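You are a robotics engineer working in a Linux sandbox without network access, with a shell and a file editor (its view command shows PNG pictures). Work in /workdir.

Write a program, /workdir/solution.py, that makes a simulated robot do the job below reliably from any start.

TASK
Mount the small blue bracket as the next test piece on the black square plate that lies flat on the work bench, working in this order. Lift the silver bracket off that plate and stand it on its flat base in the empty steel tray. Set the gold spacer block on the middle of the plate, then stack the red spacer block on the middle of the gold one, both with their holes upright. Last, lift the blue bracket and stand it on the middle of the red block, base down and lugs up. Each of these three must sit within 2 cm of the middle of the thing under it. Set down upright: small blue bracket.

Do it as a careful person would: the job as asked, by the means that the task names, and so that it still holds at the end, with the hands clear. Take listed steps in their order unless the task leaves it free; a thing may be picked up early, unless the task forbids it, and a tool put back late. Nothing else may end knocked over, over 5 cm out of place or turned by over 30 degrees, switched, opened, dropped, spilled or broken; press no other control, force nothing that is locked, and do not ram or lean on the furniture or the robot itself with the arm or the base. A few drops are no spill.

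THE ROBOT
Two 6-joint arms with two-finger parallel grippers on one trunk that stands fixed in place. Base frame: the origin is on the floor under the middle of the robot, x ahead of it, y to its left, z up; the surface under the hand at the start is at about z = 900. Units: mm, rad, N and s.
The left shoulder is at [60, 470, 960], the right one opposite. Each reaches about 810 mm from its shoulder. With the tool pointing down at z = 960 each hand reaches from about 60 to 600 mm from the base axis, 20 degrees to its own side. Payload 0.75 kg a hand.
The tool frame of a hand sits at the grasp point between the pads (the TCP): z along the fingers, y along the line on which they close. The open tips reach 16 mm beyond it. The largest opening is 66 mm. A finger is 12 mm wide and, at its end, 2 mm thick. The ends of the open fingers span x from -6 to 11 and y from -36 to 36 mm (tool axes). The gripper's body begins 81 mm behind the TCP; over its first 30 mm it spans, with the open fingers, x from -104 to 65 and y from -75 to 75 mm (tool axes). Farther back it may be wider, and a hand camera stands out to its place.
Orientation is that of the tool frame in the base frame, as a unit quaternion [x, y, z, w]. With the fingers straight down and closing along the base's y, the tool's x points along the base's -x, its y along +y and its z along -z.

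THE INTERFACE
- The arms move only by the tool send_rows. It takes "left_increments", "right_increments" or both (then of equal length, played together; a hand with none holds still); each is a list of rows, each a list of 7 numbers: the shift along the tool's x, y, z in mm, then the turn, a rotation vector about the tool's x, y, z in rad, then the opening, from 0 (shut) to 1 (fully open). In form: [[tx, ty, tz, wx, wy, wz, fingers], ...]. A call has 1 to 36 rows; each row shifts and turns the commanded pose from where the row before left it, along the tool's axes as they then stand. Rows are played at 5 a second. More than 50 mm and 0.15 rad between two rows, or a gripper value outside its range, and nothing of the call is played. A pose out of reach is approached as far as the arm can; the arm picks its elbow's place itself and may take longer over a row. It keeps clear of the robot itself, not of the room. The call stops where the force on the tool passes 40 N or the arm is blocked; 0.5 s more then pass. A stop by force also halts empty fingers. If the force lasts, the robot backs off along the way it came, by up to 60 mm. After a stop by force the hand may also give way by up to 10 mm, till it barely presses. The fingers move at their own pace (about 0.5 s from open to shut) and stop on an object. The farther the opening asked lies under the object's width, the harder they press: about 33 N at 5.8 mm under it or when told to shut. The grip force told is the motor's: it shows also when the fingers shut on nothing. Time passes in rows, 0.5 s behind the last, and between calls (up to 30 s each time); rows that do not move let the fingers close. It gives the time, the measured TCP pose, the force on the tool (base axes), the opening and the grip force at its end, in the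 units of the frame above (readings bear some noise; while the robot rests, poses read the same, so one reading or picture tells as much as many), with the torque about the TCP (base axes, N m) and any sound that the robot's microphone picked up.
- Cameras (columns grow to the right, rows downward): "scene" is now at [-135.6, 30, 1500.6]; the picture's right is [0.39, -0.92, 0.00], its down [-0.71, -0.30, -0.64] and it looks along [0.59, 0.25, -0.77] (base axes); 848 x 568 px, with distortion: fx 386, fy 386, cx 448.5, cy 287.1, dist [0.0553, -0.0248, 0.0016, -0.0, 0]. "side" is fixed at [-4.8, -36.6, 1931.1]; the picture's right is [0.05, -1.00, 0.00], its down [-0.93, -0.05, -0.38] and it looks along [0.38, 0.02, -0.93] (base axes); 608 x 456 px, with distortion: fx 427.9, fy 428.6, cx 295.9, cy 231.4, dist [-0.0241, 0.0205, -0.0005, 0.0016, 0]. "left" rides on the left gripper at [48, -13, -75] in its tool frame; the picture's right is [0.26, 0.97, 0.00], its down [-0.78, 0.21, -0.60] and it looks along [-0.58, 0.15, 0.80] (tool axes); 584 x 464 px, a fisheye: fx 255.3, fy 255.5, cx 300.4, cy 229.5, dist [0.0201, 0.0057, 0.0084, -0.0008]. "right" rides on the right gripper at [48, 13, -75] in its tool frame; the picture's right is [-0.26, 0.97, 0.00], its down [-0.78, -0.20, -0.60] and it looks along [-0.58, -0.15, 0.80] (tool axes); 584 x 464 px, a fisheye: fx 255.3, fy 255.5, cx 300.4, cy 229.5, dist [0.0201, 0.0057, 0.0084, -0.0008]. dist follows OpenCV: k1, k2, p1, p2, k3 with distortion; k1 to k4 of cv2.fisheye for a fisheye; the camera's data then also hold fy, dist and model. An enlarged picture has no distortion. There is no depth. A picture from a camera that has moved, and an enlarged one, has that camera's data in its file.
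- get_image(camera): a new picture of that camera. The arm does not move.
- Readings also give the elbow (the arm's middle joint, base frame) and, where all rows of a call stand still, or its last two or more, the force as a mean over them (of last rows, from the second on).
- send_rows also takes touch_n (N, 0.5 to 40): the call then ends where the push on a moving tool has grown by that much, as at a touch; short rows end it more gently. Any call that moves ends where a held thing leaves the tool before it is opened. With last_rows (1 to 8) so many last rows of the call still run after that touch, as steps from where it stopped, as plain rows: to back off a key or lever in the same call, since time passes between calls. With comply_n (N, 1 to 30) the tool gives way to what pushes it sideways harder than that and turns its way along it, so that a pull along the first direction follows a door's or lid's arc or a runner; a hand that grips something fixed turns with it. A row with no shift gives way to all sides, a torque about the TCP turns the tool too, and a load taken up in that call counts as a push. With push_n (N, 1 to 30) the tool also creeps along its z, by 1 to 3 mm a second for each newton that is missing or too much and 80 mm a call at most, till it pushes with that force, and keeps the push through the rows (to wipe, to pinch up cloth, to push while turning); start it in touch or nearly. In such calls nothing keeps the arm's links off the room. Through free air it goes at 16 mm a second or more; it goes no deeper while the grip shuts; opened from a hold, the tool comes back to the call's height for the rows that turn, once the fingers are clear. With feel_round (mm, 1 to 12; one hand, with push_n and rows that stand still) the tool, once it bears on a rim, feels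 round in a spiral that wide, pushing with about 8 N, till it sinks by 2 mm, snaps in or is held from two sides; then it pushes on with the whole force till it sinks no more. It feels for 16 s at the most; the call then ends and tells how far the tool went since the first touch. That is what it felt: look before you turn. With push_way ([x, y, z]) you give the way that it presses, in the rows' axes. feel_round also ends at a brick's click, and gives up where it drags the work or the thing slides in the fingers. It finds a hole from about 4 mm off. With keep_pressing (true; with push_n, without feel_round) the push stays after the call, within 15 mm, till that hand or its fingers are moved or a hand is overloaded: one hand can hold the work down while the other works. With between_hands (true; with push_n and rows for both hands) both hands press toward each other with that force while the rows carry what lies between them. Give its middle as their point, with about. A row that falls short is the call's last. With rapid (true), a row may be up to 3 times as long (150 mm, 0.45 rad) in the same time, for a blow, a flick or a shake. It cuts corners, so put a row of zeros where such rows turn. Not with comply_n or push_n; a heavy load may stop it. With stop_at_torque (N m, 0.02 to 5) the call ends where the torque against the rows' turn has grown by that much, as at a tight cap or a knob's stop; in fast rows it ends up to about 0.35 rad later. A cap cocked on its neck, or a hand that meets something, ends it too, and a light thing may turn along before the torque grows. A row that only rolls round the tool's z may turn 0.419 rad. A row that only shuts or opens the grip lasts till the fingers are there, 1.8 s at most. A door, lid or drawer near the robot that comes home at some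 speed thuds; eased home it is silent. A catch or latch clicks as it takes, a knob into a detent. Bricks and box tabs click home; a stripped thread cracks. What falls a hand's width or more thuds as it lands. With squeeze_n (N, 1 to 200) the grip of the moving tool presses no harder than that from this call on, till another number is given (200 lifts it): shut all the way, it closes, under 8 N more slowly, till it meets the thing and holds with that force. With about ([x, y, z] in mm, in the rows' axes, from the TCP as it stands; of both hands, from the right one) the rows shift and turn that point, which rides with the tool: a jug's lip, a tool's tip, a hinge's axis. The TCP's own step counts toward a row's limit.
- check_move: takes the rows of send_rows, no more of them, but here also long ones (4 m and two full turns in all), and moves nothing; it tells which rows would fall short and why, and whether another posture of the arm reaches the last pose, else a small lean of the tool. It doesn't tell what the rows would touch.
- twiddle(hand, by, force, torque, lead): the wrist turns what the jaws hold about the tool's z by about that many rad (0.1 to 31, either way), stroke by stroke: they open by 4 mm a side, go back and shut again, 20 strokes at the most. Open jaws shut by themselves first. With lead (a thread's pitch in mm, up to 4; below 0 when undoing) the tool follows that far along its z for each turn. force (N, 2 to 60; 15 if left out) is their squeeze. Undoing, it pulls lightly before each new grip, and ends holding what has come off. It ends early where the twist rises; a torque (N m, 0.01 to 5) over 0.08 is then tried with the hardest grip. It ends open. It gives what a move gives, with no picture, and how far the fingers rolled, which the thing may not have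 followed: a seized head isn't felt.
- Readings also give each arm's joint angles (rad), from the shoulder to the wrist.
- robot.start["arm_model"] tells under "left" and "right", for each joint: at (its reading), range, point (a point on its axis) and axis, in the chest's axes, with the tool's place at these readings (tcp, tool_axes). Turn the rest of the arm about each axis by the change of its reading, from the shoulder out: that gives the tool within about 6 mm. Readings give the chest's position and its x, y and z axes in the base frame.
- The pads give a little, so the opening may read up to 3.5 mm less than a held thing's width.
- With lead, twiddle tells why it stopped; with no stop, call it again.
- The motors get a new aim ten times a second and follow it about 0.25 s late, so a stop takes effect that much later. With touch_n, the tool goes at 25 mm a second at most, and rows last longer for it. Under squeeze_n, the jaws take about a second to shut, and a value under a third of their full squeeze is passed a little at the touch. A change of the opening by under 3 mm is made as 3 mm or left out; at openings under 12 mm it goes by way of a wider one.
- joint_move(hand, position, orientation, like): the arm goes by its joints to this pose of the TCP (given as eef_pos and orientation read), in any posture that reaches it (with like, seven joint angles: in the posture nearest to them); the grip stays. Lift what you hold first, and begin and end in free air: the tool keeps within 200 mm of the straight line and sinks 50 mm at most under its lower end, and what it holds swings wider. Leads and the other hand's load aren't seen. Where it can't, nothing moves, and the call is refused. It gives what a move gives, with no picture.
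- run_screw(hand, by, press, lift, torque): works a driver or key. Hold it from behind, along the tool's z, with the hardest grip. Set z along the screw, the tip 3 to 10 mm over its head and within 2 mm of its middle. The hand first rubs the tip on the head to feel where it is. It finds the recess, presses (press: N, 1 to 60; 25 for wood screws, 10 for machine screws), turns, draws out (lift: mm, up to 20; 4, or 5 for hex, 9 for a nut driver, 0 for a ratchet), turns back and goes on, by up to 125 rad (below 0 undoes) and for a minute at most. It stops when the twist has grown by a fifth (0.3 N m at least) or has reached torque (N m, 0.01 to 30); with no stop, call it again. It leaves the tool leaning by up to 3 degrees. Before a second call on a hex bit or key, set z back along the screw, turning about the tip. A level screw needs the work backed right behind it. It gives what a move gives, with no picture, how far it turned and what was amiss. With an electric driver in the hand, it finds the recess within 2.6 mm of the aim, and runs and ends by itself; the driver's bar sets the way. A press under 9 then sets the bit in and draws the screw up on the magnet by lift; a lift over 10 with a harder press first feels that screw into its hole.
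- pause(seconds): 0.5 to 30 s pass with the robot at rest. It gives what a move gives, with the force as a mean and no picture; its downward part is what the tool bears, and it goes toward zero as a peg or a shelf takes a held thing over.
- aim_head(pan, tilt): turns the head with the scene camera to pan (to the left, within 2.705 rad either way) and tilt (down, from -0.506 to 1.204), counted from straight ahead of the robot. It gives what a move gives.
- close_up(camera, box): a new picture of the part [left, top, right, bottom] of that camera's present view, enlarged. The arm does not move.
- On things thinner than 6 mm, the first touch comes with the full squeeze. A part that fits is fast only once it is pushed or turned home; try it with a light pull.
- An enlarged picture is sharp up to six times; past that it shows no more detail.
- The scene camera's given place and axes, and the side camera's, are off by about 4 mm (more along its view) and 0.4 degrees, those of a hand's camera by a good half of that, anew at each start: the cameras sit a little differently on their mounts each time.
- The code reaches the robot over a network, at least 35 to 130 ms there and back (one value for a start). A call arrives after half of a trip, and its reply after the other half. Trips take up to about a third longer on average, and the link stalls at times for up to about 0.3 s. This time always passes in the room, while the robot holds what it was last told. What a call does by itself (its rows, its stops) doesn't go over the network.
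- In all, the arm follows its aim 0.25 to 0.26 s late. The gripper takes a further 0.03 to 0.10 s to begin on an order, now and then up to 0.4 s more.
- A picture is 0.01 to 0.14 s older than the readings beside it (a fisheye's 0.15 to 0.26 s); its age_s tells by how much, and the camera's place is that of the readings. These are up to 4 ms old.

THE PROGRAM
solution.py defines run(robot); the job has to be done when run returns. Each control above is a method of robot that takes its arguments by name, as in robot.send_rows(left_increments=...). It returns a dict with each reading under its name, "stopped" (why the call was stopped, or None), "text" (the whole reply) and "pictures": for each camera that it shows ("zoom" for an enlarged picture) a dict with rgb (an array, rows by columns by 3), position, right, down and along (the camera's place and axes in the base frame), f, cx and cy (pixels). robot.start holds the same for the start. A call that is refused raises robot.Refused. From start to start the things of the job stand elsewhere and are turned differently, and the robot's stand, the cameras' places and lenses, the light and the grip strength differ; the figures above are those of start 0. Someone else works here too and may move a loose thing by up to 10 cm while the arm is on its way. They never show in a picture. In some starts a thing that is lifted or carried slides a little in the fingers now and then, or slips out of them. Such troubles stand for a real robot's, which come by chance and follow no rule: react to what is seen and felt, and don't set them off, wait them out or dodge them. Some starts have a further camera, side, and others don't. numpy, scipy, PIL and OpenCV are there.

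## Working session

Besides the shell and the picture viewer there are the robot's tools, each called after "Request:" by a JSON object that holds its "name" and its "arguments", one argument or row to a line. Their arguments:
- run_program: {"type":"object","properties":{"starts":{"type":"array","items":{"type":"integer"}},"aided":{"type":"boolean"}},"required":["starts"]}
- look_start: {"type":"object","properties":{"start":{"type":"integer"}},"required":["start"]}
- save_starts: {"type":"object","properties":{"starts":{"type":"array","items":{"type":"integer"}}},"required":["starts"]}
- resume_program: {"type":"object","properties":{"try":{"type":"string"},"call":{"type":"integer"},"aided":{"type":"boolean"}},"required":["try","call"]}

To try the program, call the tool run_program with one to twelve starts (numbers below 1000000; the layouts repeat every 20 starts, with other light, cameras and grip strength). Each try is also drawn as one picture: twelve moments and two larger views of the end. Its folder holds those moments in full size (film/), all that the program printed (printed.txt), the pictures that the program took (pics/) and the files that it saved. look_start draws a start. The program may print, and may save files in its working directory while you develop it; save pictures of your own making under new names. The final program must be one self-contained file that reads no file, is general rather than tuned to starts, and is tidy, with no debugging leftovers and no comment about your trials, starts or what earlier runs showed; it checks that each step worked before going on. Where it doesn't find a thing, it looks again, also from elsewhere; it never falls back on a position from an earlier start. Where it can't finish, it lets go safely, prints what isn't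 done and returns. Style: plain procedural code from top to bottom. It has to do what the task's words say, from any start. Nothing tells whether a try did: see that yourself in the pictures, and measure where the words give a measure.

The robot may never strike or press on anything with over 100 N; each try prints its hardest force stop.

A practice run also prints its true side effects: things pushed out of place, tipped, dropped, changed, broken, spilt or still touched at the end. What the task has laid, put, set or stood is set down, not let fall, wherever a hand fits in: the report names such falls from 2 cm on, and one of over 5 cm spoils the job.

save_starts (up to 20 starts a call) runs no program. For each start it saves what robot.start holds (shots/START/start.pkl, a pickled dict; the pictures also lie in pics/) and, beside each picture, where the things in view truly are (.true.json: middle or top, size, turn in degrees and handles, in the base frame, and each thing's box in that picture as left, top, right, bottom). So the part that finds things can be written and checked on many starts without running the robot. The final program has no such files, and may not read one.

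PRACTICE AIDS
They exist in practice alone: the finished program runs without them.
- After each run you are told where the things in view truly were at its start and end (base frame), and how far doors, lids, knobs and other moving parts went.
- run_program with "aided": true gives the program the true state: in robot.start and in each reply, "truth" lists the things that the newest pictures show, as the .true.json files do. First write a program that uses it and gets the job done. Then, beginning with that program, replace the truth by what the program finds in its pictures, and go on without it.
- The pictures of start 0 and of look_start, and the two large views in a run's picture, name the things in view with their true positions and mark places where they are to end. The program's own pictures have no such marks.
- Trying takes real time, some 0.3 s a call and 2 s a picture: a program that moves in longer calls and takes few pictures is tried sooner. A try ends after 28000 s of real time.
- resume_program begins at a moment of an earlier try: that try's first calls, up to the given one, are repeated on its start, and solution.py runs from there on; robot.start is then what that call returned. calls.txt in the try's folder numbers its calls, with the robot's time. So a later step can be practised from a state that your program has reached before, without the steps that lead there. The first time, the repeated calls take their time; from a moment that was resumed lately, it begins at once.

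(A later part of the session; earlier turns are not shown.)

Request:
{"name": "run_program", "arguments": {
  "starts": [3000,3001,3002,3003,3004,3005,3006,3007,3008,3009]
}}

```text
start 3000: the program ran to its end; ended at 134 s after 143 calls; force stops 0; side effects: none; picture: runs/020_start3000/film.png
truly, at the start (base frame, mm): plain bracket middle [470.0, 166.0, 924.0], turned -90.0 degrees; parts tray top [473.0, -15.0, 903.0], turned 178.0 degrees; spacer block middle [342.0, 169.0, 912.0], turned 127.0 degrees; black test plate middle [470.0, 166.0, 902.0], turned -90.0 degrees; spacer block middle [372.0, 279.0, 912.0], turned 160.0 degrees; small blue bracket middle [479.0, 241.0, 919.0], turned 0.0 degrees; hex key middle [562.0, -404.0, 902.0], turned -87.0 degrees; hose offcut middle [565.0, 206.0, 905.0], turned -90.0 degrees; spanner middle [572.0, -244.0, 904.0], turned -93.0 degrees; pusher middle [625.0, 213.0, 921.0], slid to 0.0 (shut 0.0, open 112.0); lift platen middle [735.0, -359.0, 1181.0], slid to 100.0 (shut 0.0, open 100.0)
truly, at the end (base frame, mm): plain bracket middle [460.0, -18.0, 923.0], turned -50.0 degrees; parts tray top [473.0, -15.0, 903.0], turned 178.0 degrees; spacer block middle [475.0, 163.0, 917.0], turned 130.0 degrees; black test plate middle [472.0, 164.0, 902.0], turned -90.0 degrees; spacer block middle [473.0, 162.0, 942.0], turned 139.0 degrees; small blue bracket middle [473.0, 162.0, 974.0], turned -40.0 degrees; hex key middle [562.0, -404.0, 902.0], turned -87.0 degrees; spanner middle [572.0, -244.0, 904.0], turned -93.0 degrees; hose offcut middle [565.0, 206.0, 905.0], turned -90.0 degrees; lift platen middle [735.0, -359.0, 1181.0], slid to 100.0 (shut 0.0, open 100.0)
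truly, parts that move: pusher slides from 0 (shut) to 112 (open) mm: 0 at the start, 0 to 0 on the way, 0 at the end; lift platen slides from 0 (shut) to 100 (open) mm: 100 at the start, 100 to 100 on the way, 100 at the end; clamp jaw slides from 0 (shut) to 58 (open) mm: 0 at the start, 0 to 0 on the way, 0 at the end
Done: the silver bracket stands in the tray, and the blue one on the stack.

start 3001: the program ran to its end; ended at 190 s after 192 calls; force stops 0; side effects: none; picture: runs/020_start3001/film.png
truly, at the start (base frame, mm): plain bracket middle [420.0, -122.0, 924.0], turned -90.0 degrees; parts tray top [315.0, -343.0, 903.0], turned 147.0 degrees; spacer block middle [314.0, -174.0, 912.0], turned -82.0 degrees; black test plate middle [420.0, -122.0, 902.0], turned -90.0 degrees; spacer block middle [372.0, 30.0, 912.0], turned 161.0 degrees; small blue bracket middle [454.0, 145.0, 919.0], turned 0.0 degrees; steel parts tray middle [315.0, -343.0, 911.0], turned 147.0 degrees; hose offcut middle [515.0, -82.0, 905.0], turned -90.0 degrees; pusher middle [575.0, 163.0, 921.0], slid to 0.0 (shut 0.0, open 112.0)
truly, at the end (base frame, mm): plain bracket middle [316.0, -339.0, 923.0], turned -150.0 degrees; parts tray top [315.0, -343.0, 903.0], turned 147.0 degrees; spacer block middle [421.0, -121.0, 917.0], turned -141.0 degrees; black test plate middle [420.0, -122.0, 902.0], turned -90.0 degrees; spacer block middle [420.0, -122.0, 942.0], turned 130.0 degrees; small blue bracket middle [422.0, -122.0, 974.0], turned -140.0 degrees; steel parts tray middle [315.0, -343.0, 911.0], turned 147.0 degrees; spanner middle [522.0, -532.0, 904.0], turned -93.0 degrees; hex key middle [512.0, -692.0, 902.0], turned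 -87.0 degrees; lift platen middle [685.0, -409.0, 1181.0], slid to 100.0 (shut 0.0, open 100.0); air start button middle [666.0, -498.0, 938.0], slid to -0.0 (shut 0.0, open 3.0); air vent button middle [666.0, -538.0, 938.0], slid to -0.0 (shut 0.0, open 3.0)
truly, parts that move: pusher slides from 0 (shut) to 112 (open) mm: 0 at the start, 0 to 0 on the way, 0 at the end; lift platen slides from 0 (shut) to 100 (open) mm: 100 at the start, 100 to 100 on the way, 100 at the end; air start button slides from 0 (shut) to 3 (open) mm: -0 at the start, -0 to -0 on the way, -0 at the end; air vent button slides from 0 (shut) to 3 (open) mm: -0 at the start, -0 to -0 on the way, -0 at the end; clamp jaw slides from 0 (shut) to 58 (open) mm: 0 at the start, 0 to 0 on the way, 0 at the end; lift speed knob turns from 0 (shut) to 180 (open) degrees: 90 at the start, 90 to 90 on the way, 90 at the end
Setback: the gold block is not where it was seen.
Done: the silver bracket stands in the tray, and the blue one on the stack.

start 3002: the program ran to its end; ended at 179 s after 175 calls; force stops 0; side effects: none; picture: runs/020_start3002/film.png
truly, at the start (base frame, mm): plain bracket middle [470.0, -59.0, 924.0], turned -90.0 degrees; parts tray top [474.0, -257.0, 903.0], turned -169.0 degrees; spacer block middle [321.0, -187.0, 912.0], turned 38.0 degrees; black test plate middle [470.0, -59.0, 902.0], turned -90.0 degrees; spacer block middle [415.0, 165.0, 912.0], turned -147.0 degrees; small blue bracket middle [493.0, 44.0, 919.0], turned 0.0 degrees; steel parts tray middle [474.0, -257.0, 911.0], turned -169.0 degrees; hose offcut middle [565.0, -19.0, 905.0], turned -90.0 degrees; pusher middle [625.0, 313.0, 921.0], slid to 0.0 (shut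 0.0, open 112.0)
truly, at the end (base frame, mm): plain bracket middle [476.0, -255.0, 923.0], turned -150.0 degrees; parts tray top [474.0, -257.0, 903.0], turned -169.0 degrees; spacer block middle [474.0, -58.0, 917.0], turned 50.0 degrees; black test plate middle [471.0, -59.0, 902.0], turned -90.0 degrees; spacer block middle [476.0, -56.0, 942.0], turned -131.0 degrees; small blue bracket middle [477.0, -59.0, 974.0], turned -51.0 degrees; spanner middle [572.0, -469.0, 904.0], turned -93.0 degrees; steel parts tray middle [474.0, -257.0, 911.0], turned -169.0 degrees; hex key middle [562.0, -629.0, 902.0], turned -87.0 degrees; pusher middle [625.0, 313.0, 921.0], slid to 0.0 (shut 0.0, open 112.0)
truly, parts that move: pusher slides from 0 (shut) to 112 (open) mm: 0 at the start, 0 to 0 on the way, 0 at the end; lift platen slides from 0 (shut) to 100 (open) mm: 100 at the start, 100 to 100 on the way, 100 at the end; air start button slides from 0 (shut) to 3 (open) mm: -0 at the start, -0 to -0 on the way, -0 at the end; air vent button slides from 0 (shut) to 3 (open) mm: -0 at the start, -0 to -0 on the way, -0 at the end; clamp jaw slides from 0 (shut) to 58 (open) mm: 0 at the start, 0 to 0 on the way, 0 at the end
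Done: the silver bracket stands in the tray, and the blue one on the stack.

start 3003: the program ran to its end; ended at 206 s after 219 calls; force stops 0; side effects: none; picture: runs/020_start3003/film.png
truly, at the start (base frame, mm): plain bracket middle [420.0, -134.0, 924.0], turned -90.0 degrees; parts tray top [363.0, -352.0, 903.0], turned 113.0 degrees; spacer block middle [301.0, -169.0, 912.0], turned -67.0 degrees; black test plate middle [420.0, -134.0, 902.0], turned -90.0 degrees; spacer block middle [365.0, 32.0, 912.0], turned -65.0 degrees; small blue bracket middle [443.0, 30.0, 919.0], turned 0.0 degrees; steel parts tray middle [363.0, -352.0, 911.0], turned 113.0 degrees; hose offcut middle [515.0, -94.0, 905.0], turned -90.0 degrees; lift platen middle [685.0, -359.0, 1181.0], slid to 100.0 (shut 0.0, open 100.0); spanner middle [522.0, -544.0, 904.0], turned -93.0 degrees; air start button middle [666.0, -448.0, 938.0], slid to -0.0 (shut 0.0, open 3.0); pusher middle [575.0, 213.0, 921.0], slid to 0.0 (shut 0.0, open 112.0); air vent button middle [666.0, -488.0, 938.0], slid to -0.0 (shut 0.0, open 3.0)
truly, at the end (base frame, mm): plain bracket middle [368.0, -352.0, 923.0], turned -160.0 degrees; parts tray top [363.0, -352.0, 903.0], turned 113.0 degrees; spacer block middle [421.0, -134.0, 917.0], turned -51.0 degrees; black test plate middle [420.0, -134.0, 902.0], turned -90.0 degrees; spacer block middle [420.0, -137.0, 942.0], turned -51.0 degrees; small blue bracket middle [420.0, -136.0, 974.0], turned -140.0 degrees; steel parts tray middle [363.0, -352.0, 911.0], turned 113.0 degrees; spanner middle [522.0, -544.0, 904.0], turned -93.0 degrees; hex key middle [512.0, -704.0, 902.0], turned -87.0 degrees;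 lift platen middle [685.0, -359.0, 1181.0], slid to 100.0 (shut 0.0, open 100.0); air vent button middle [666.0, -488.0, 938.0], slid to -0.0 (shut 0.0, open 3.0); air start button middle [666.0, -448.0, 938.0], slid to -0.0 (shut 0.0, open 3.0); pusher middle [575.0, 213.0, 921.0], slid to 0.0 (shut 0.0, open 112.0)
truly, parts that move: lift platen slides from 0 (shut) to 100 (open) mm: 100 at the start, 100 to 100 on the way, 100 at the end; air start button slides from 0 (shut) to 3 (open) mm: -0 at the start, -0 to -0 on the way, -0 at the end; pusher slides from 0 (shut) to 112 (open) mm: 0 at the start, 0 to 0 on the way, 0 at the end; air vent button slides from 0 (shut) to 3 (open) mm: -0 at the start, -0 to -0 on the way, -0 at the end; clamp jaw slides from 0 (shut) to 58 (open) mm: 0 at the start, 0 to 0 on the way, 0 at the end
Setback: the gold block is not where it was seen.
Setback: the right arm stopped in row 5 (right hand): the held thing left the tool.
Done: the silver bracket stands in the tray, and the blue one on the stack.

start 3004: the program ran to its end; ended at 139 s after 143 calls; force stops 0; side effects: none; picture: runs/020_start3004/film.png
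truly, at the start (base frame, mm): plain bracket middle [470.0, -9.0, 924.0], turned -90.0 degrees; parts tray top [517.0, -209.0, 903.0], turned -24.0 degrees; spacer block middle [339.0, -9.0, 912.0], turned 49.0 degrees; black test plate middle [470.0, -9.0, 902.0], turned -90.0 degrees; spacer block middle [390.0, 189.0, 912.0], turned -158.0 degrees; small blue bracket middle [467.0, 135.0, 919.0], turned 0.0 degrees; steel parts tray middle [517.0, -209.0, 911.0], turned -24.0 degrees; hose offcut middle [565.0, 31.0, 905.0], turned -90.0 degrees; pusher middle [625.0, 213.0, 921.0], slid to 0.0 (shut 0.0, open 112.0)
truly, at the end (base frame, mm): plain bracket middle [519.0, -208.0, 923.0], turned -159.0 degrees; parts tray top [517.0, -209.0, 903.0], turned -24.0 degrees; spacer block middle [473.0, -8.0, 917.0], turned 50.0 degrees; black test plate middle [471.0, -9.0, 902.0], turned -90.0 degrees; spacer block middle [474.0, -8.0, 942.0], turned -140.0 degrees; small blue bracket middle [474.0, -10.0, 974.0], turned -49.0 degrees; spanner middle [572.0, -419.0, 904.0], turned -93.0 degrees; hex key middle [562.0, -579.0, 902.0], turned -87.0 degrees; steel parts tray middle [517.0, -209.0, 911.0], turned -24.0 degrees
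truly, parts that move: pusher slides from 0 (shut) to 112 (open) mm: 0 at the start, 0 to 0 on the way, 0 at the end; clamp jaw slides from 0 (shut) to 58 (open) mm: 0 at the start, 0 to 0 on the way, 0 at the end; lift platen slides from 0 (shut) to 100 (open) mm: 100 at the start, 100 to 100 on the way, 100 at the end; air start button slides from 0 (shut) to 3 (open) mm: -0 at the start, -0 to -0 on the way, -0 at the end; air vent button slides from 0 (shut) to 3 (open) mm: -0 at the start, -0 to -0 on the way, -0 at the end
Done: the silver bracket stands in the tray, and the blue one on the stack.

start 3005: the program ran to its end; ended at 181 s after 176 calls; force stops 0; side effects: none; picture: runs/020_start3005/film.png
truly, at the start (base frame, mm): plain bracket middle [420.0, -134.0, 924.0], turned -90.0 degrees; parts tray top [410.0, -313.0, 903.0], turned -174.0 degrees; spacer block middle [303.0, -84.0, 912.0], turned -159.0 degrees; black test plate middle [420.0, -134.0, 902.0], turned -90.0 degrees; spacer block middle [329.0, 37.0, 912.0], turned -81.0 degrees; small blue bracket middle [373.0, 127.0, 919.0], turned 0.0 degrees; steel parts tray middle [410.0, -313.0, 911.0], turned -174.0 degrees; hose offcut middle [515.0, -94.0, 905.0], turned -90.0 degrees; pusher middle [575.0, 163.0, 921.0], slid to 0.0 (shut 0.0, open 112.0); lift platen middle [685.0, -409.0, 1181.0], slid to 100.0 (shut 0.0, open 100.0)
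truly, at the end (base frame, mm): plain bracket middle [412.0, -312.0, 923.0], turned -160.0 degrees; parts tray top [410.0, -313.0, 903.0], turned -174.0 degrees; spacer block middle [424.0, -131.0, 917.0], turned -140.0 degrees; black test plate middle [421.0, -133.0, 902.0], turned -90.0 degrees; spacer block middle [426.0, -130.0, 942.0], turned -140.0 degrees; small blue bracket middle [427.0, -130.0, 974.0], turned -141.0 degrees; steel parts tray middle [410.0, -313.0, 911.0], turned -174.0 degrees; spanner middle [522.0, -544.0, 904.0], turned -93.0 degrees; lift platen middle [685.0, -409.0, 1181.0], slid to 100.0 (shut 0.0, open 100.0); hex key middle [512.0, -704.0, 902.0], turned -87.0 degrees; air start button middle [666.0, -498.0, 938.0], slid to -0.0 (shut 0.0, open 3.0); air vent button middle [666.0, -538.0, 938.0], slid to -0.0 (shut 0.0, open 3.0)
truly, parts that move: pusher slides from 0 (shut) to 112 (open) mm: 0 at the start, 0 to 0 on the way, 0 at the end; lift platen slides from 0 (shut) to 100 (open) mm: 100 at the start, 100 to 100 on the way, 100 at the end; air start button slides from 0 (shut) to 3 (open) mm: -0 at the start, -0 to -0 on the way, -0 at the end; air vent button slides from 0 (shut) to 3 (open) mm: -0 at the start, -0 to -0 on the way, -0 at the end; clamp jaw slides from 0 (shut) to 58 (open) mm: 0 at the start, 0 to 0 on the way, 0 at the end
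Done: the silver bracket stands in the tray, and the blue one on the stack.

start 3006: the program ran to its end; ended at 183 s after 176 calls; force stops 0; side effects: none; picture: runs/020_start3006/film.png
truly, at the start (base frame, mm): plain bracket middle [420.0, 73.0, 924.0], turned -90.0 degrees; parts tray top [345.0, -171.0, 903.0], turned 59.0 degrees; spacer block middle [300.0, 63.0, 912.0], turned -90.0 degrees; black test plate middle [420.0, 73.0, 902.0], turned -90.0 degrees; spacer block middle [329.0, 175.0, 912.0], turned -96.0 degrees; small blue bracket middle [396.0, 235.0, 919.0], turned 0.0 degrees; steel parts tray middle [345.0, -171.0, 911.0], turned 59.0 degrees; hose offcut middle [515.0, 113.0, 905.0], turned -90.0 degrees; pusher middle [575.0, 163.0, 921.0], slid to 0.0 (shut 0.0, open 112.0); clamp jaw middle [720.0, 168.0, 922.0], slid to 0.0 (shut 0.0, open 58.0); spanner middle [522.0, -337.0, 904.0], turned -93.0 degrees
truly, at the end (base frame, mm): plain bracket middle [348.0, -170.0, 923.0], turned -131.0 degrees; parts tray top [345.0, -171.0, 903.0], turned 59.0 degrees; spacer block middle [423.0, 72.0, 917.0], turned -50.0 degrees; black test plate middle [419.0, 73.0, 902.0], turned -90.0 degrees; spacer block middle [423.0, 72.0, 942.0], turned -140.0 degrees; small blue bracket middle [423.0, 72.0, 974.0], turned -49.0 degrees; hex key middle [512.0, -497.0, 902.0], turned -87.0 degrees; spanner middle [522.0, -337.0, 904.0], turned -93.0 degrees; steel parts tray middle [345.0, -171.0, 911.0], turned 59.0 degrees; lift platen middle [685.0, -409.0, 1181.0], slid to 100.0 (shut 0.0, open 100.0); air start button middle [666.0, -498.0, 938.0], slid to -0.0 (shut 0.0, open 3.0); air vent button middle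 [666.0, -538.0, 938.0], slid to -0.0 (shut 0.0, open 3.0)
truly, parts that move: pusher slides from 0 (shut) to 112 (open) mm: 0 at the start, 0 to 0 on the way, 0 at the end; clamp jaw slides from 0 (shut) to 58 (open) mm: 0 at the start, 0 to 0 on the way, 0 at the end; lift platen slides from 0 (shut) to 100 (open) mm: 100 at the start, 100 to 100 on the way, 100 at the end; air start button slides from 0 (shut) to 3 (open) mm: -0 at the start, -0 to -0 on the way, -0 at the end; air vent button slides from 0 (shut) to 3 (open) mm: -0 at the start, -0 to -0 on the way, -0 at the end
Done: the silver bracket stands in the tray, and the blue one on the stack.

start 3007: the program ran to its end; ended at 132 s after 143 calls; force stops 0; side effects: none; picture: runs/020_start3007/film.png
truly, at the start (base frame, mm): plain bracket middle [420.0, -146.0, 924.0], turned -90.0 degrees; parts tray top [372.0, -340.0, 903.0], turned -166.0 degrees; spacer block middle [285.0, -182.0, 912.0], turned 93.0 degrees; black test plate middle [420.0, -146.0, 902.0], turned -90.0 degrees; spacer block middle [369.0, 95.0, 912.0], turned -43.0 degrees; small blue bracket middle [438.0, 7.0, 919.0], turned 0.0 degrees; steel parts tray middle [372.0, -340.0, 911.0], turned -166.0 degrees; hose offcut middle [515.0, -106.0, 905.0], turned -90.0 degrees; pusher middle [575.0, 163.0, 921.0], slid to 0.0 (shut 0.0, open 112.0); lift platen middle [685.0, -409.0, 1181.0], slid to 100.0 (shut 0.0, open 100.0); spanner middle [522.0, -556.0, 904.0], turned -93.0 degrees
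truly, at the end (base frame, mm): plain bracket middle [372.0, -340.0, 923.0], turned -160.0 degrees; parts tray top [372.0, -340.0, 903.0], turned -166.0 degrees; spacer block middle [421.0, -146.0, 917.0], turned 39.0 degrees; black test plate middle [420.0, -146.0, 902.0], turned -90.0 degrees; spacer block middle [422.0, -146.0, 942.0], turned -50.0 degrees; small blue bracket middle [421.0, -146.0, 974.0], turned 39.0 degrees; steel parts tray middle [372.0, -340.0, 911.0], turned -166.0 degrees; spanner middle [522.0, -556.0, 904.0], turned -93.0 degrees; lift platen middle [685.0, -409.0, 1181.0], slid to 100.0 (shut 0.0, open 100.0); hex key middle [512.0, -716.0, 902.0], turned -87.0 degrees; air start button middle [666.0, -498.0, 938.0], slid to -0.0 (shut 0.0, open 3.0); air vent button middle [666.0, -538.0, 938.0], slid to -0.0 (shut 0.0, open 3.0)
truly, parts that move: pusher slides from 0 (shut) to 112 (open) mm: 0 at the start, 0 to 0 on the way, 0 at the end; lift platen slides from 0 (shut) to 100 (open) mm: 100 at the start, 100 to 100 on the way, 100 at the end; air start button slides from 0 (shut) to 3 (open) mm: -0 at the start, -0 to -0 on the way, -0 at the end; air vent button slides from 0 (shut) to 3 (open) mm: -0 at the start, -0 to -0 on the way, -0 at the end; clamp jaw slides from 0 (shut) to 58 (open) mm: 0 at the start, 0 to 0 on the way, 0 at the end
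Done: the silver bracket stands in the tray, and the blue one on the stack.

start 3008: the program ran to its end; ended at 169 s after 176 calls; force stops 0; side effects: none; picture: runs/020_start3008/film.png
truly, at the start (base frame, mm): plain bracket middle [470.0, -108.0, 924.0], turned -90.0 degrees; parts tray top [391.0, -297.0, 903.0], turned 169.0 degrees; spacer block middle [347.0, -72.0, 912.0], turned -146.0 degrees; black test plate middle [470.0, -108.0, 902.0], turned -90.0 degrees; spacer block middle [371.0, 79.0, 912.0], turned 88.0 degrees; small blue bracket middle [491.0, 50.0, 919.0], turned 0.0 degrees; steel parts tray middle [391.0, -297.0, 911.0], turned 169.0 degrees; hose offcut middle [565.0, -68.0, 905.0], turned -90.0 degrees; pusher middle [625.0, 113.0, 921.0], slid to 0.0 (shut 0.0, open 112.0)
truly, at the end (base frame, mm): plain bracket middle [394.0, -295.0, 923.0], turned -150.0 degrees; parts tray top [391.0, -297.0, 903.0], turned 169.0 degrees; spacer block middle [471.0, -106.0, 917.0], turned -140.0 degrees; black test plate middle [470.0, -108.0, 902.0], turned -90.0 degrees; spacer block middle [474.0, -105.0, 942.0], turned 41.0 degrees; small blue bracket middle [472.0, -107.0, 974.0], turned -140.0 degrees; steel parts tray middle [391.0, -297.0, 911.0], turned 169.0 degrees; spanner middle [572.0, -518.0, 904.0], turned -93.0 degrees; hex key middle [562.0, -678.0, 902.0], turned -87.0 degrees; lift platen middle [735.0, -459.0, 1181.0], slid to 100.0 (shut 0.0, open 100.0)
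truly, parts that move: pusher slides from 0 (shut) to 112 (open) mm: 0 at the start, 0 to 0 on the way, 0 at the end; lift platen slides from 0 (shut) to 100 (open) mm: 100 at the start, 100 to 100 on the way, 100 at the end; clamp jaw slides from 0 (shut) to 58 (open) mm: 0 at the start, 0 to 0 on the way, 0 at the end; air start button slides from 0 (shut) to 3 (open) mm: -0 at the start, -0 to -0 on the way, -0 at the end; air vent button slides from 0 (shut) to 3 (open) mm: -0 at the start, -0 to -0 on the way, -0 at the end; lift speed knob turns from 0 (shut) to 180 (open) degrees: 90 at the start, 90 to 90 on the way, 90 at the end
Done: the silver bracket stands in the tray, and the blue one on the stack.

start 3009: the program ran to its end; ended at 139 s after 142 calls; force stops 0; side effects: none; picture: runs/020_start3009/film.png
truly, at the start (base frame, mm): plain bracket middle [420.0, -47.0, 924.0], turned -90.0 degrees; parts tray top [381.0, -362.0, 903.0], turned -6.0 degrees; spacer block middle [296.0, 5.0, 912.0], turned 69.0 degrees; black test plate middle [420.0, -47.0, 902.0], turned -90.0 degrees; spacer block middle [359.0, 92.0, 912.0], turned -119.0 degrees; small blue bracket middle [444.0, 113.0, 919.0], turned 0.0 degrees; hose offcut middle [515.0, -7.0, 905.0], turned -90.0 degrees; steel parts tray middle [381.0, -362.0, 911.0], turned -6.0 degrees; pusher middle [575.0, 263.0, 921.0], slid to 0.0 (shut 0.0, open 112.0)
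truly, at the end (base frame, mm): plain bracket middle [384.0, -361.0, 923.0], turned -159.0 degrees; parts tray top [381.0, -362.0, 903.0], turned -6.0 degrees; spacer block middle [421.0, -44.0, 917.0], turned 50.0 degrees; black test plate middle [420.0, -47.0, 902.0], turned -90.0 degrees; spacer block middle [423.0, -43.0, 942.0], turned -130.0 degrees; small blue bracket middle [423.0, -44.0, 974.0], turned -49.0 degrees; steel parts tray middle [381.0, -362.0, 911.0], turned -6.0 degrees; spanner middle [522.0, -457.0, 904.0], turned -93.0 degrees; hex key middle [512.0, -617.0, 902.0], turned -87.0 degrees; pusher middle [575.0, 263.0, 921.0], slid to 0.0 (shut 0.0, open 112.0); air vent button middle [666.0, -438.0, 938.0], slid to -0.0 (shut 0.0, open 3.0); lift platen middle [685.0, -309.0, 1181.0], slid to 100.0 (shut 0.0, open 100.0); air start button middle [666.0, -398.0, 938.0], slid to -0.0 (shut 0.0, open 3.0)
truly, parts that move: pusher slides from 0 (shut) to 112 (open) mm: 0 at the start, 0 to 0 on the way, 0 at the end; air vent button slides from 0 (shut) to 3 (open) mm: -0 at the start, -0 to -0 on the way, -0 at the end; air start button slides from 0 (shut) to 3 (open) mm: -0 at the start, -0 to -0 on the way, -0 at the end; lift platen slides from 0 (shut) to 100 (open) mm: 100 at the start, 100 to 100 on the way, 100 at the end; clamp jaw slides from 0 (shut) to 58 (open) mm: 0 at the start, 0 to 0 on the way, 0 at the end; lift speed knob turns from 0 (shut) to 180 (open) degrees: 90 at the start, 90 to 90 on the way, 90 at the end
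Done: the silver bracket stands in the tray, and the blue one on the stack.
```

View /workdir/runs/020_start3003/film.png

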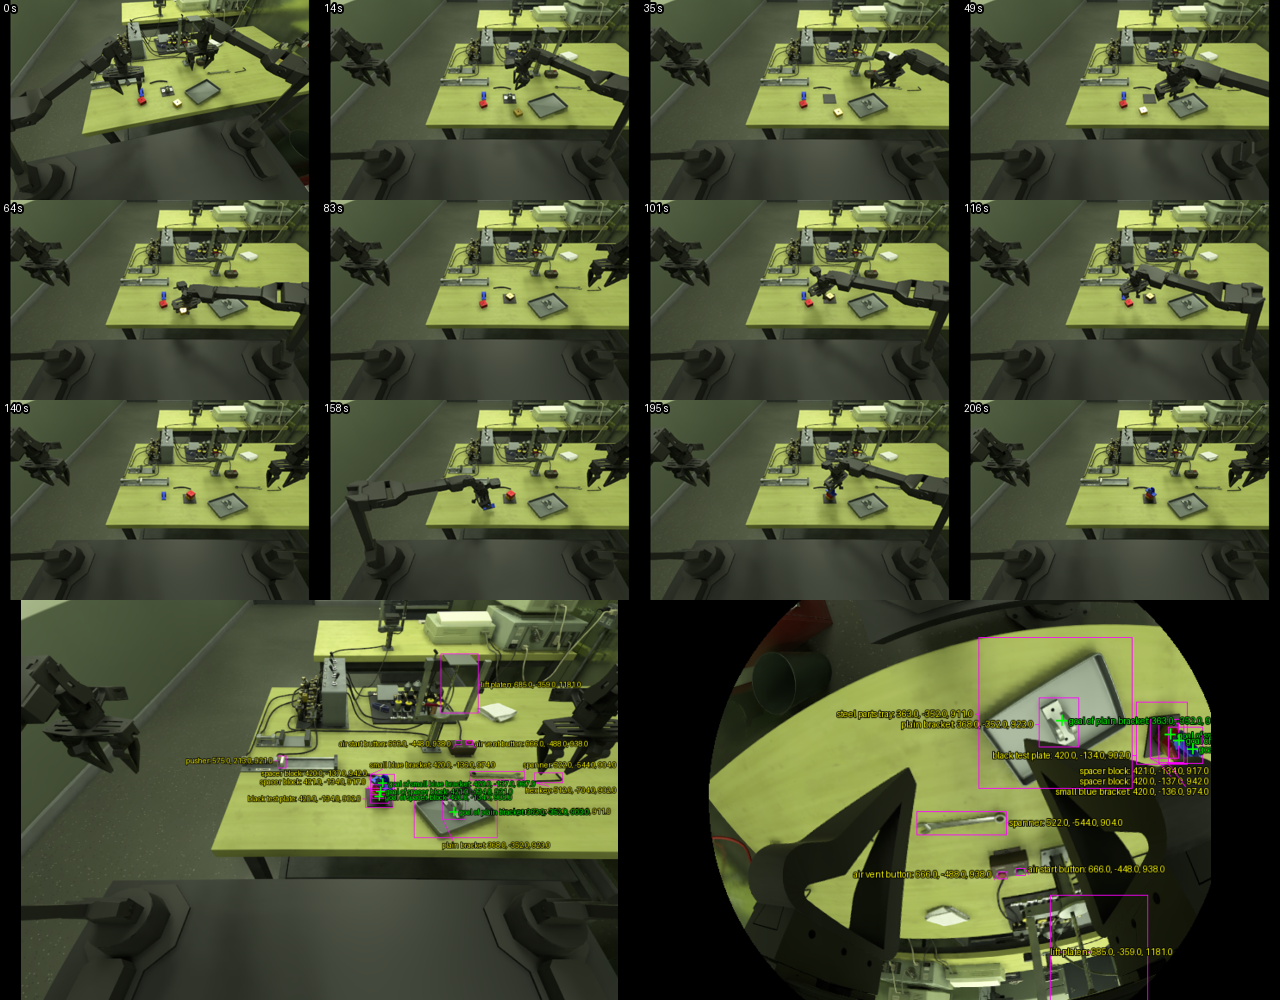

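View /workdir/runs/020_start3001/film.png

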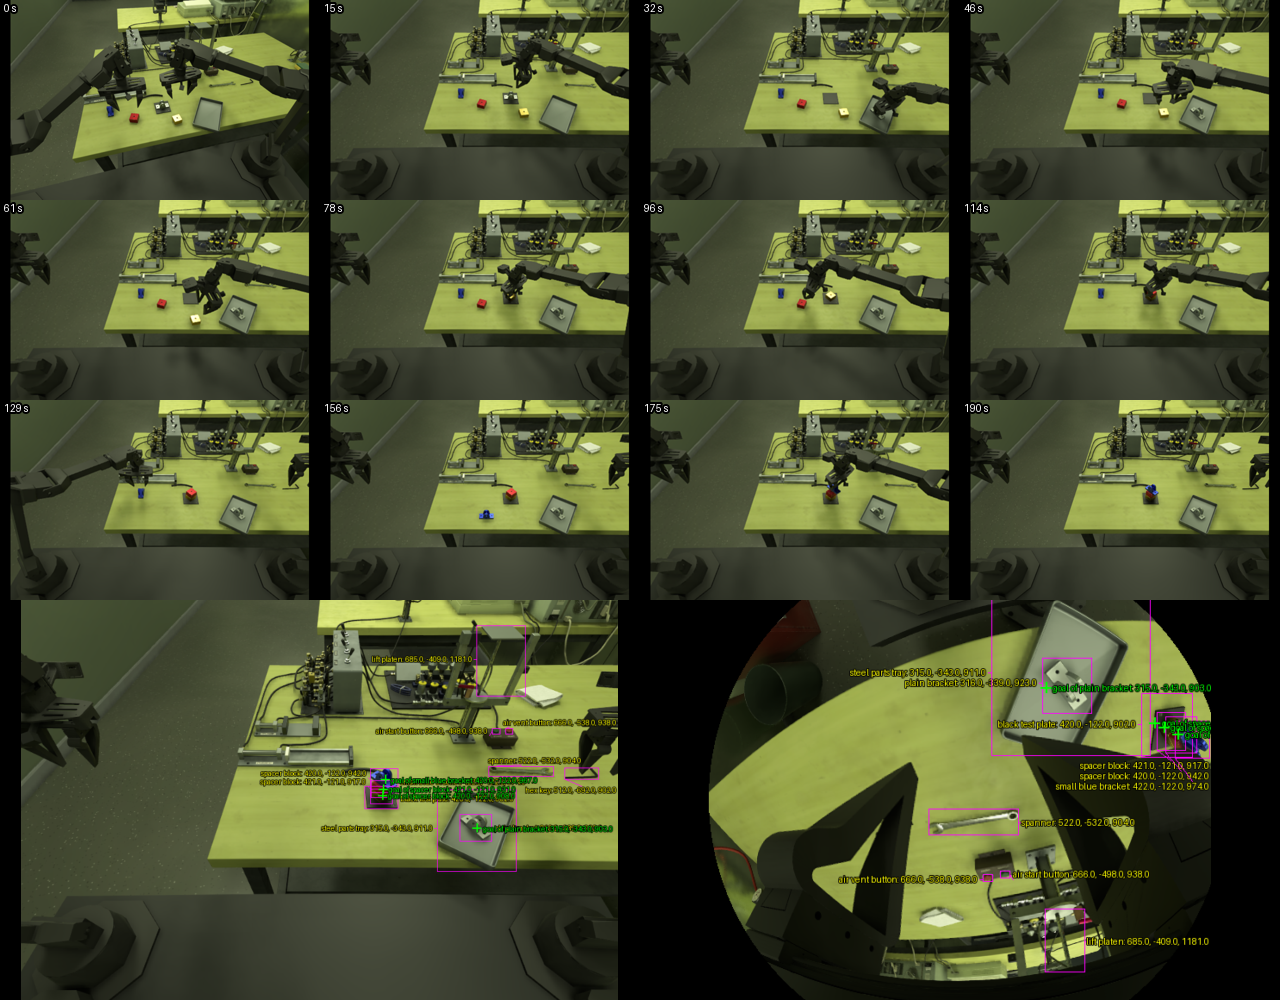

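```bash
cd /workdir; md5sum solution.py; ls runs/020_start3003; grep -n -i "left the tool\|stopp" runs/020_start3003/calls.txt | head; head -c 1500 runs/020_start3003/calls.txt
```

```text
03321894273b0a18902e9ed9b2f3a31a  solution.py
calls.txt
film
film.png
pics
printed.txt
solution.py
1 3.8 s send_rows
2 6.2 s send_rows
3 7.3 s aim_head
4 7.4 s get_image
5 7.5 s close_up
6 7.9 s close_up
7 8.2 s close_up
8 8.5 s close_up
9 8.7 s close_up
10 9.0 s close_up
11 13.9 s send_rows
12 13.9 s get_image
13 15.4 s send_rows
14 15.4 s get_image
15 16.6 s send_rows
16 16.6 s get_image
17 17.8 s send_rows
18 17.8 s get_image
19 19.0 s send_rows
20 19.0 s get_image
21 20.4 s send_rows
22 21.6 s send_rows
23 24.9 s send_rows
24 24.9 s get_image
25 26.6 s send_rows
26 26.7 s get_image
27 27.9 s send_rows
28 27.9 s get_image
29 29.2 s send_rows
30 30.1 s send_rows
31 31.1 s send_rows
32 32.6 s send_rows
33 34.0 s send_rows
34 35.3 s send_rows
35 37.1 s send_rows
36 38.2 s aim_head
37 38.2 s get_image
38 38.3 s close_up
39 38.4 s close_up
40 38.5 s close_up
41 38.6 s close_up
42 38.6 s close_up
43 38.7 s close_up
44 43.2 s send_rows
45 43.2 s get_image
46 44.7 s send_rows
47 44.7 s get_image
48 45.9 s send_rows
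49 46.1 s get_image
50 47.6 s send_rows
51 48.8 s send_rows
52 52.2 s send_rows
53 53.2 s aim_head
54 53.2 s get_image
55 53.3 s close_up
56 53.4 s close_up
57 53.5 s close_up
58 53.6 s close_up
59 53.7 s close_up
60 53.8 s close_up
61 53.9 s close_up
62 59.0 s send_rows
63 59.0 s get_image
64 60.7 s send_rows
65 60.7 s get_image
66 61.9 s send_rows
67 61.9 s get_image
68 63.1 s send_rows
69 63.1 s get_image
70 64.3 s send_rows
71 64.3 s get_image
72 65.7 s send_rows
73 67.0 s send_rows
74 69.3 s send_rows
75 69.3 s get_image
76 70.5 s send_rows
77 70.6 s get_image
7
```

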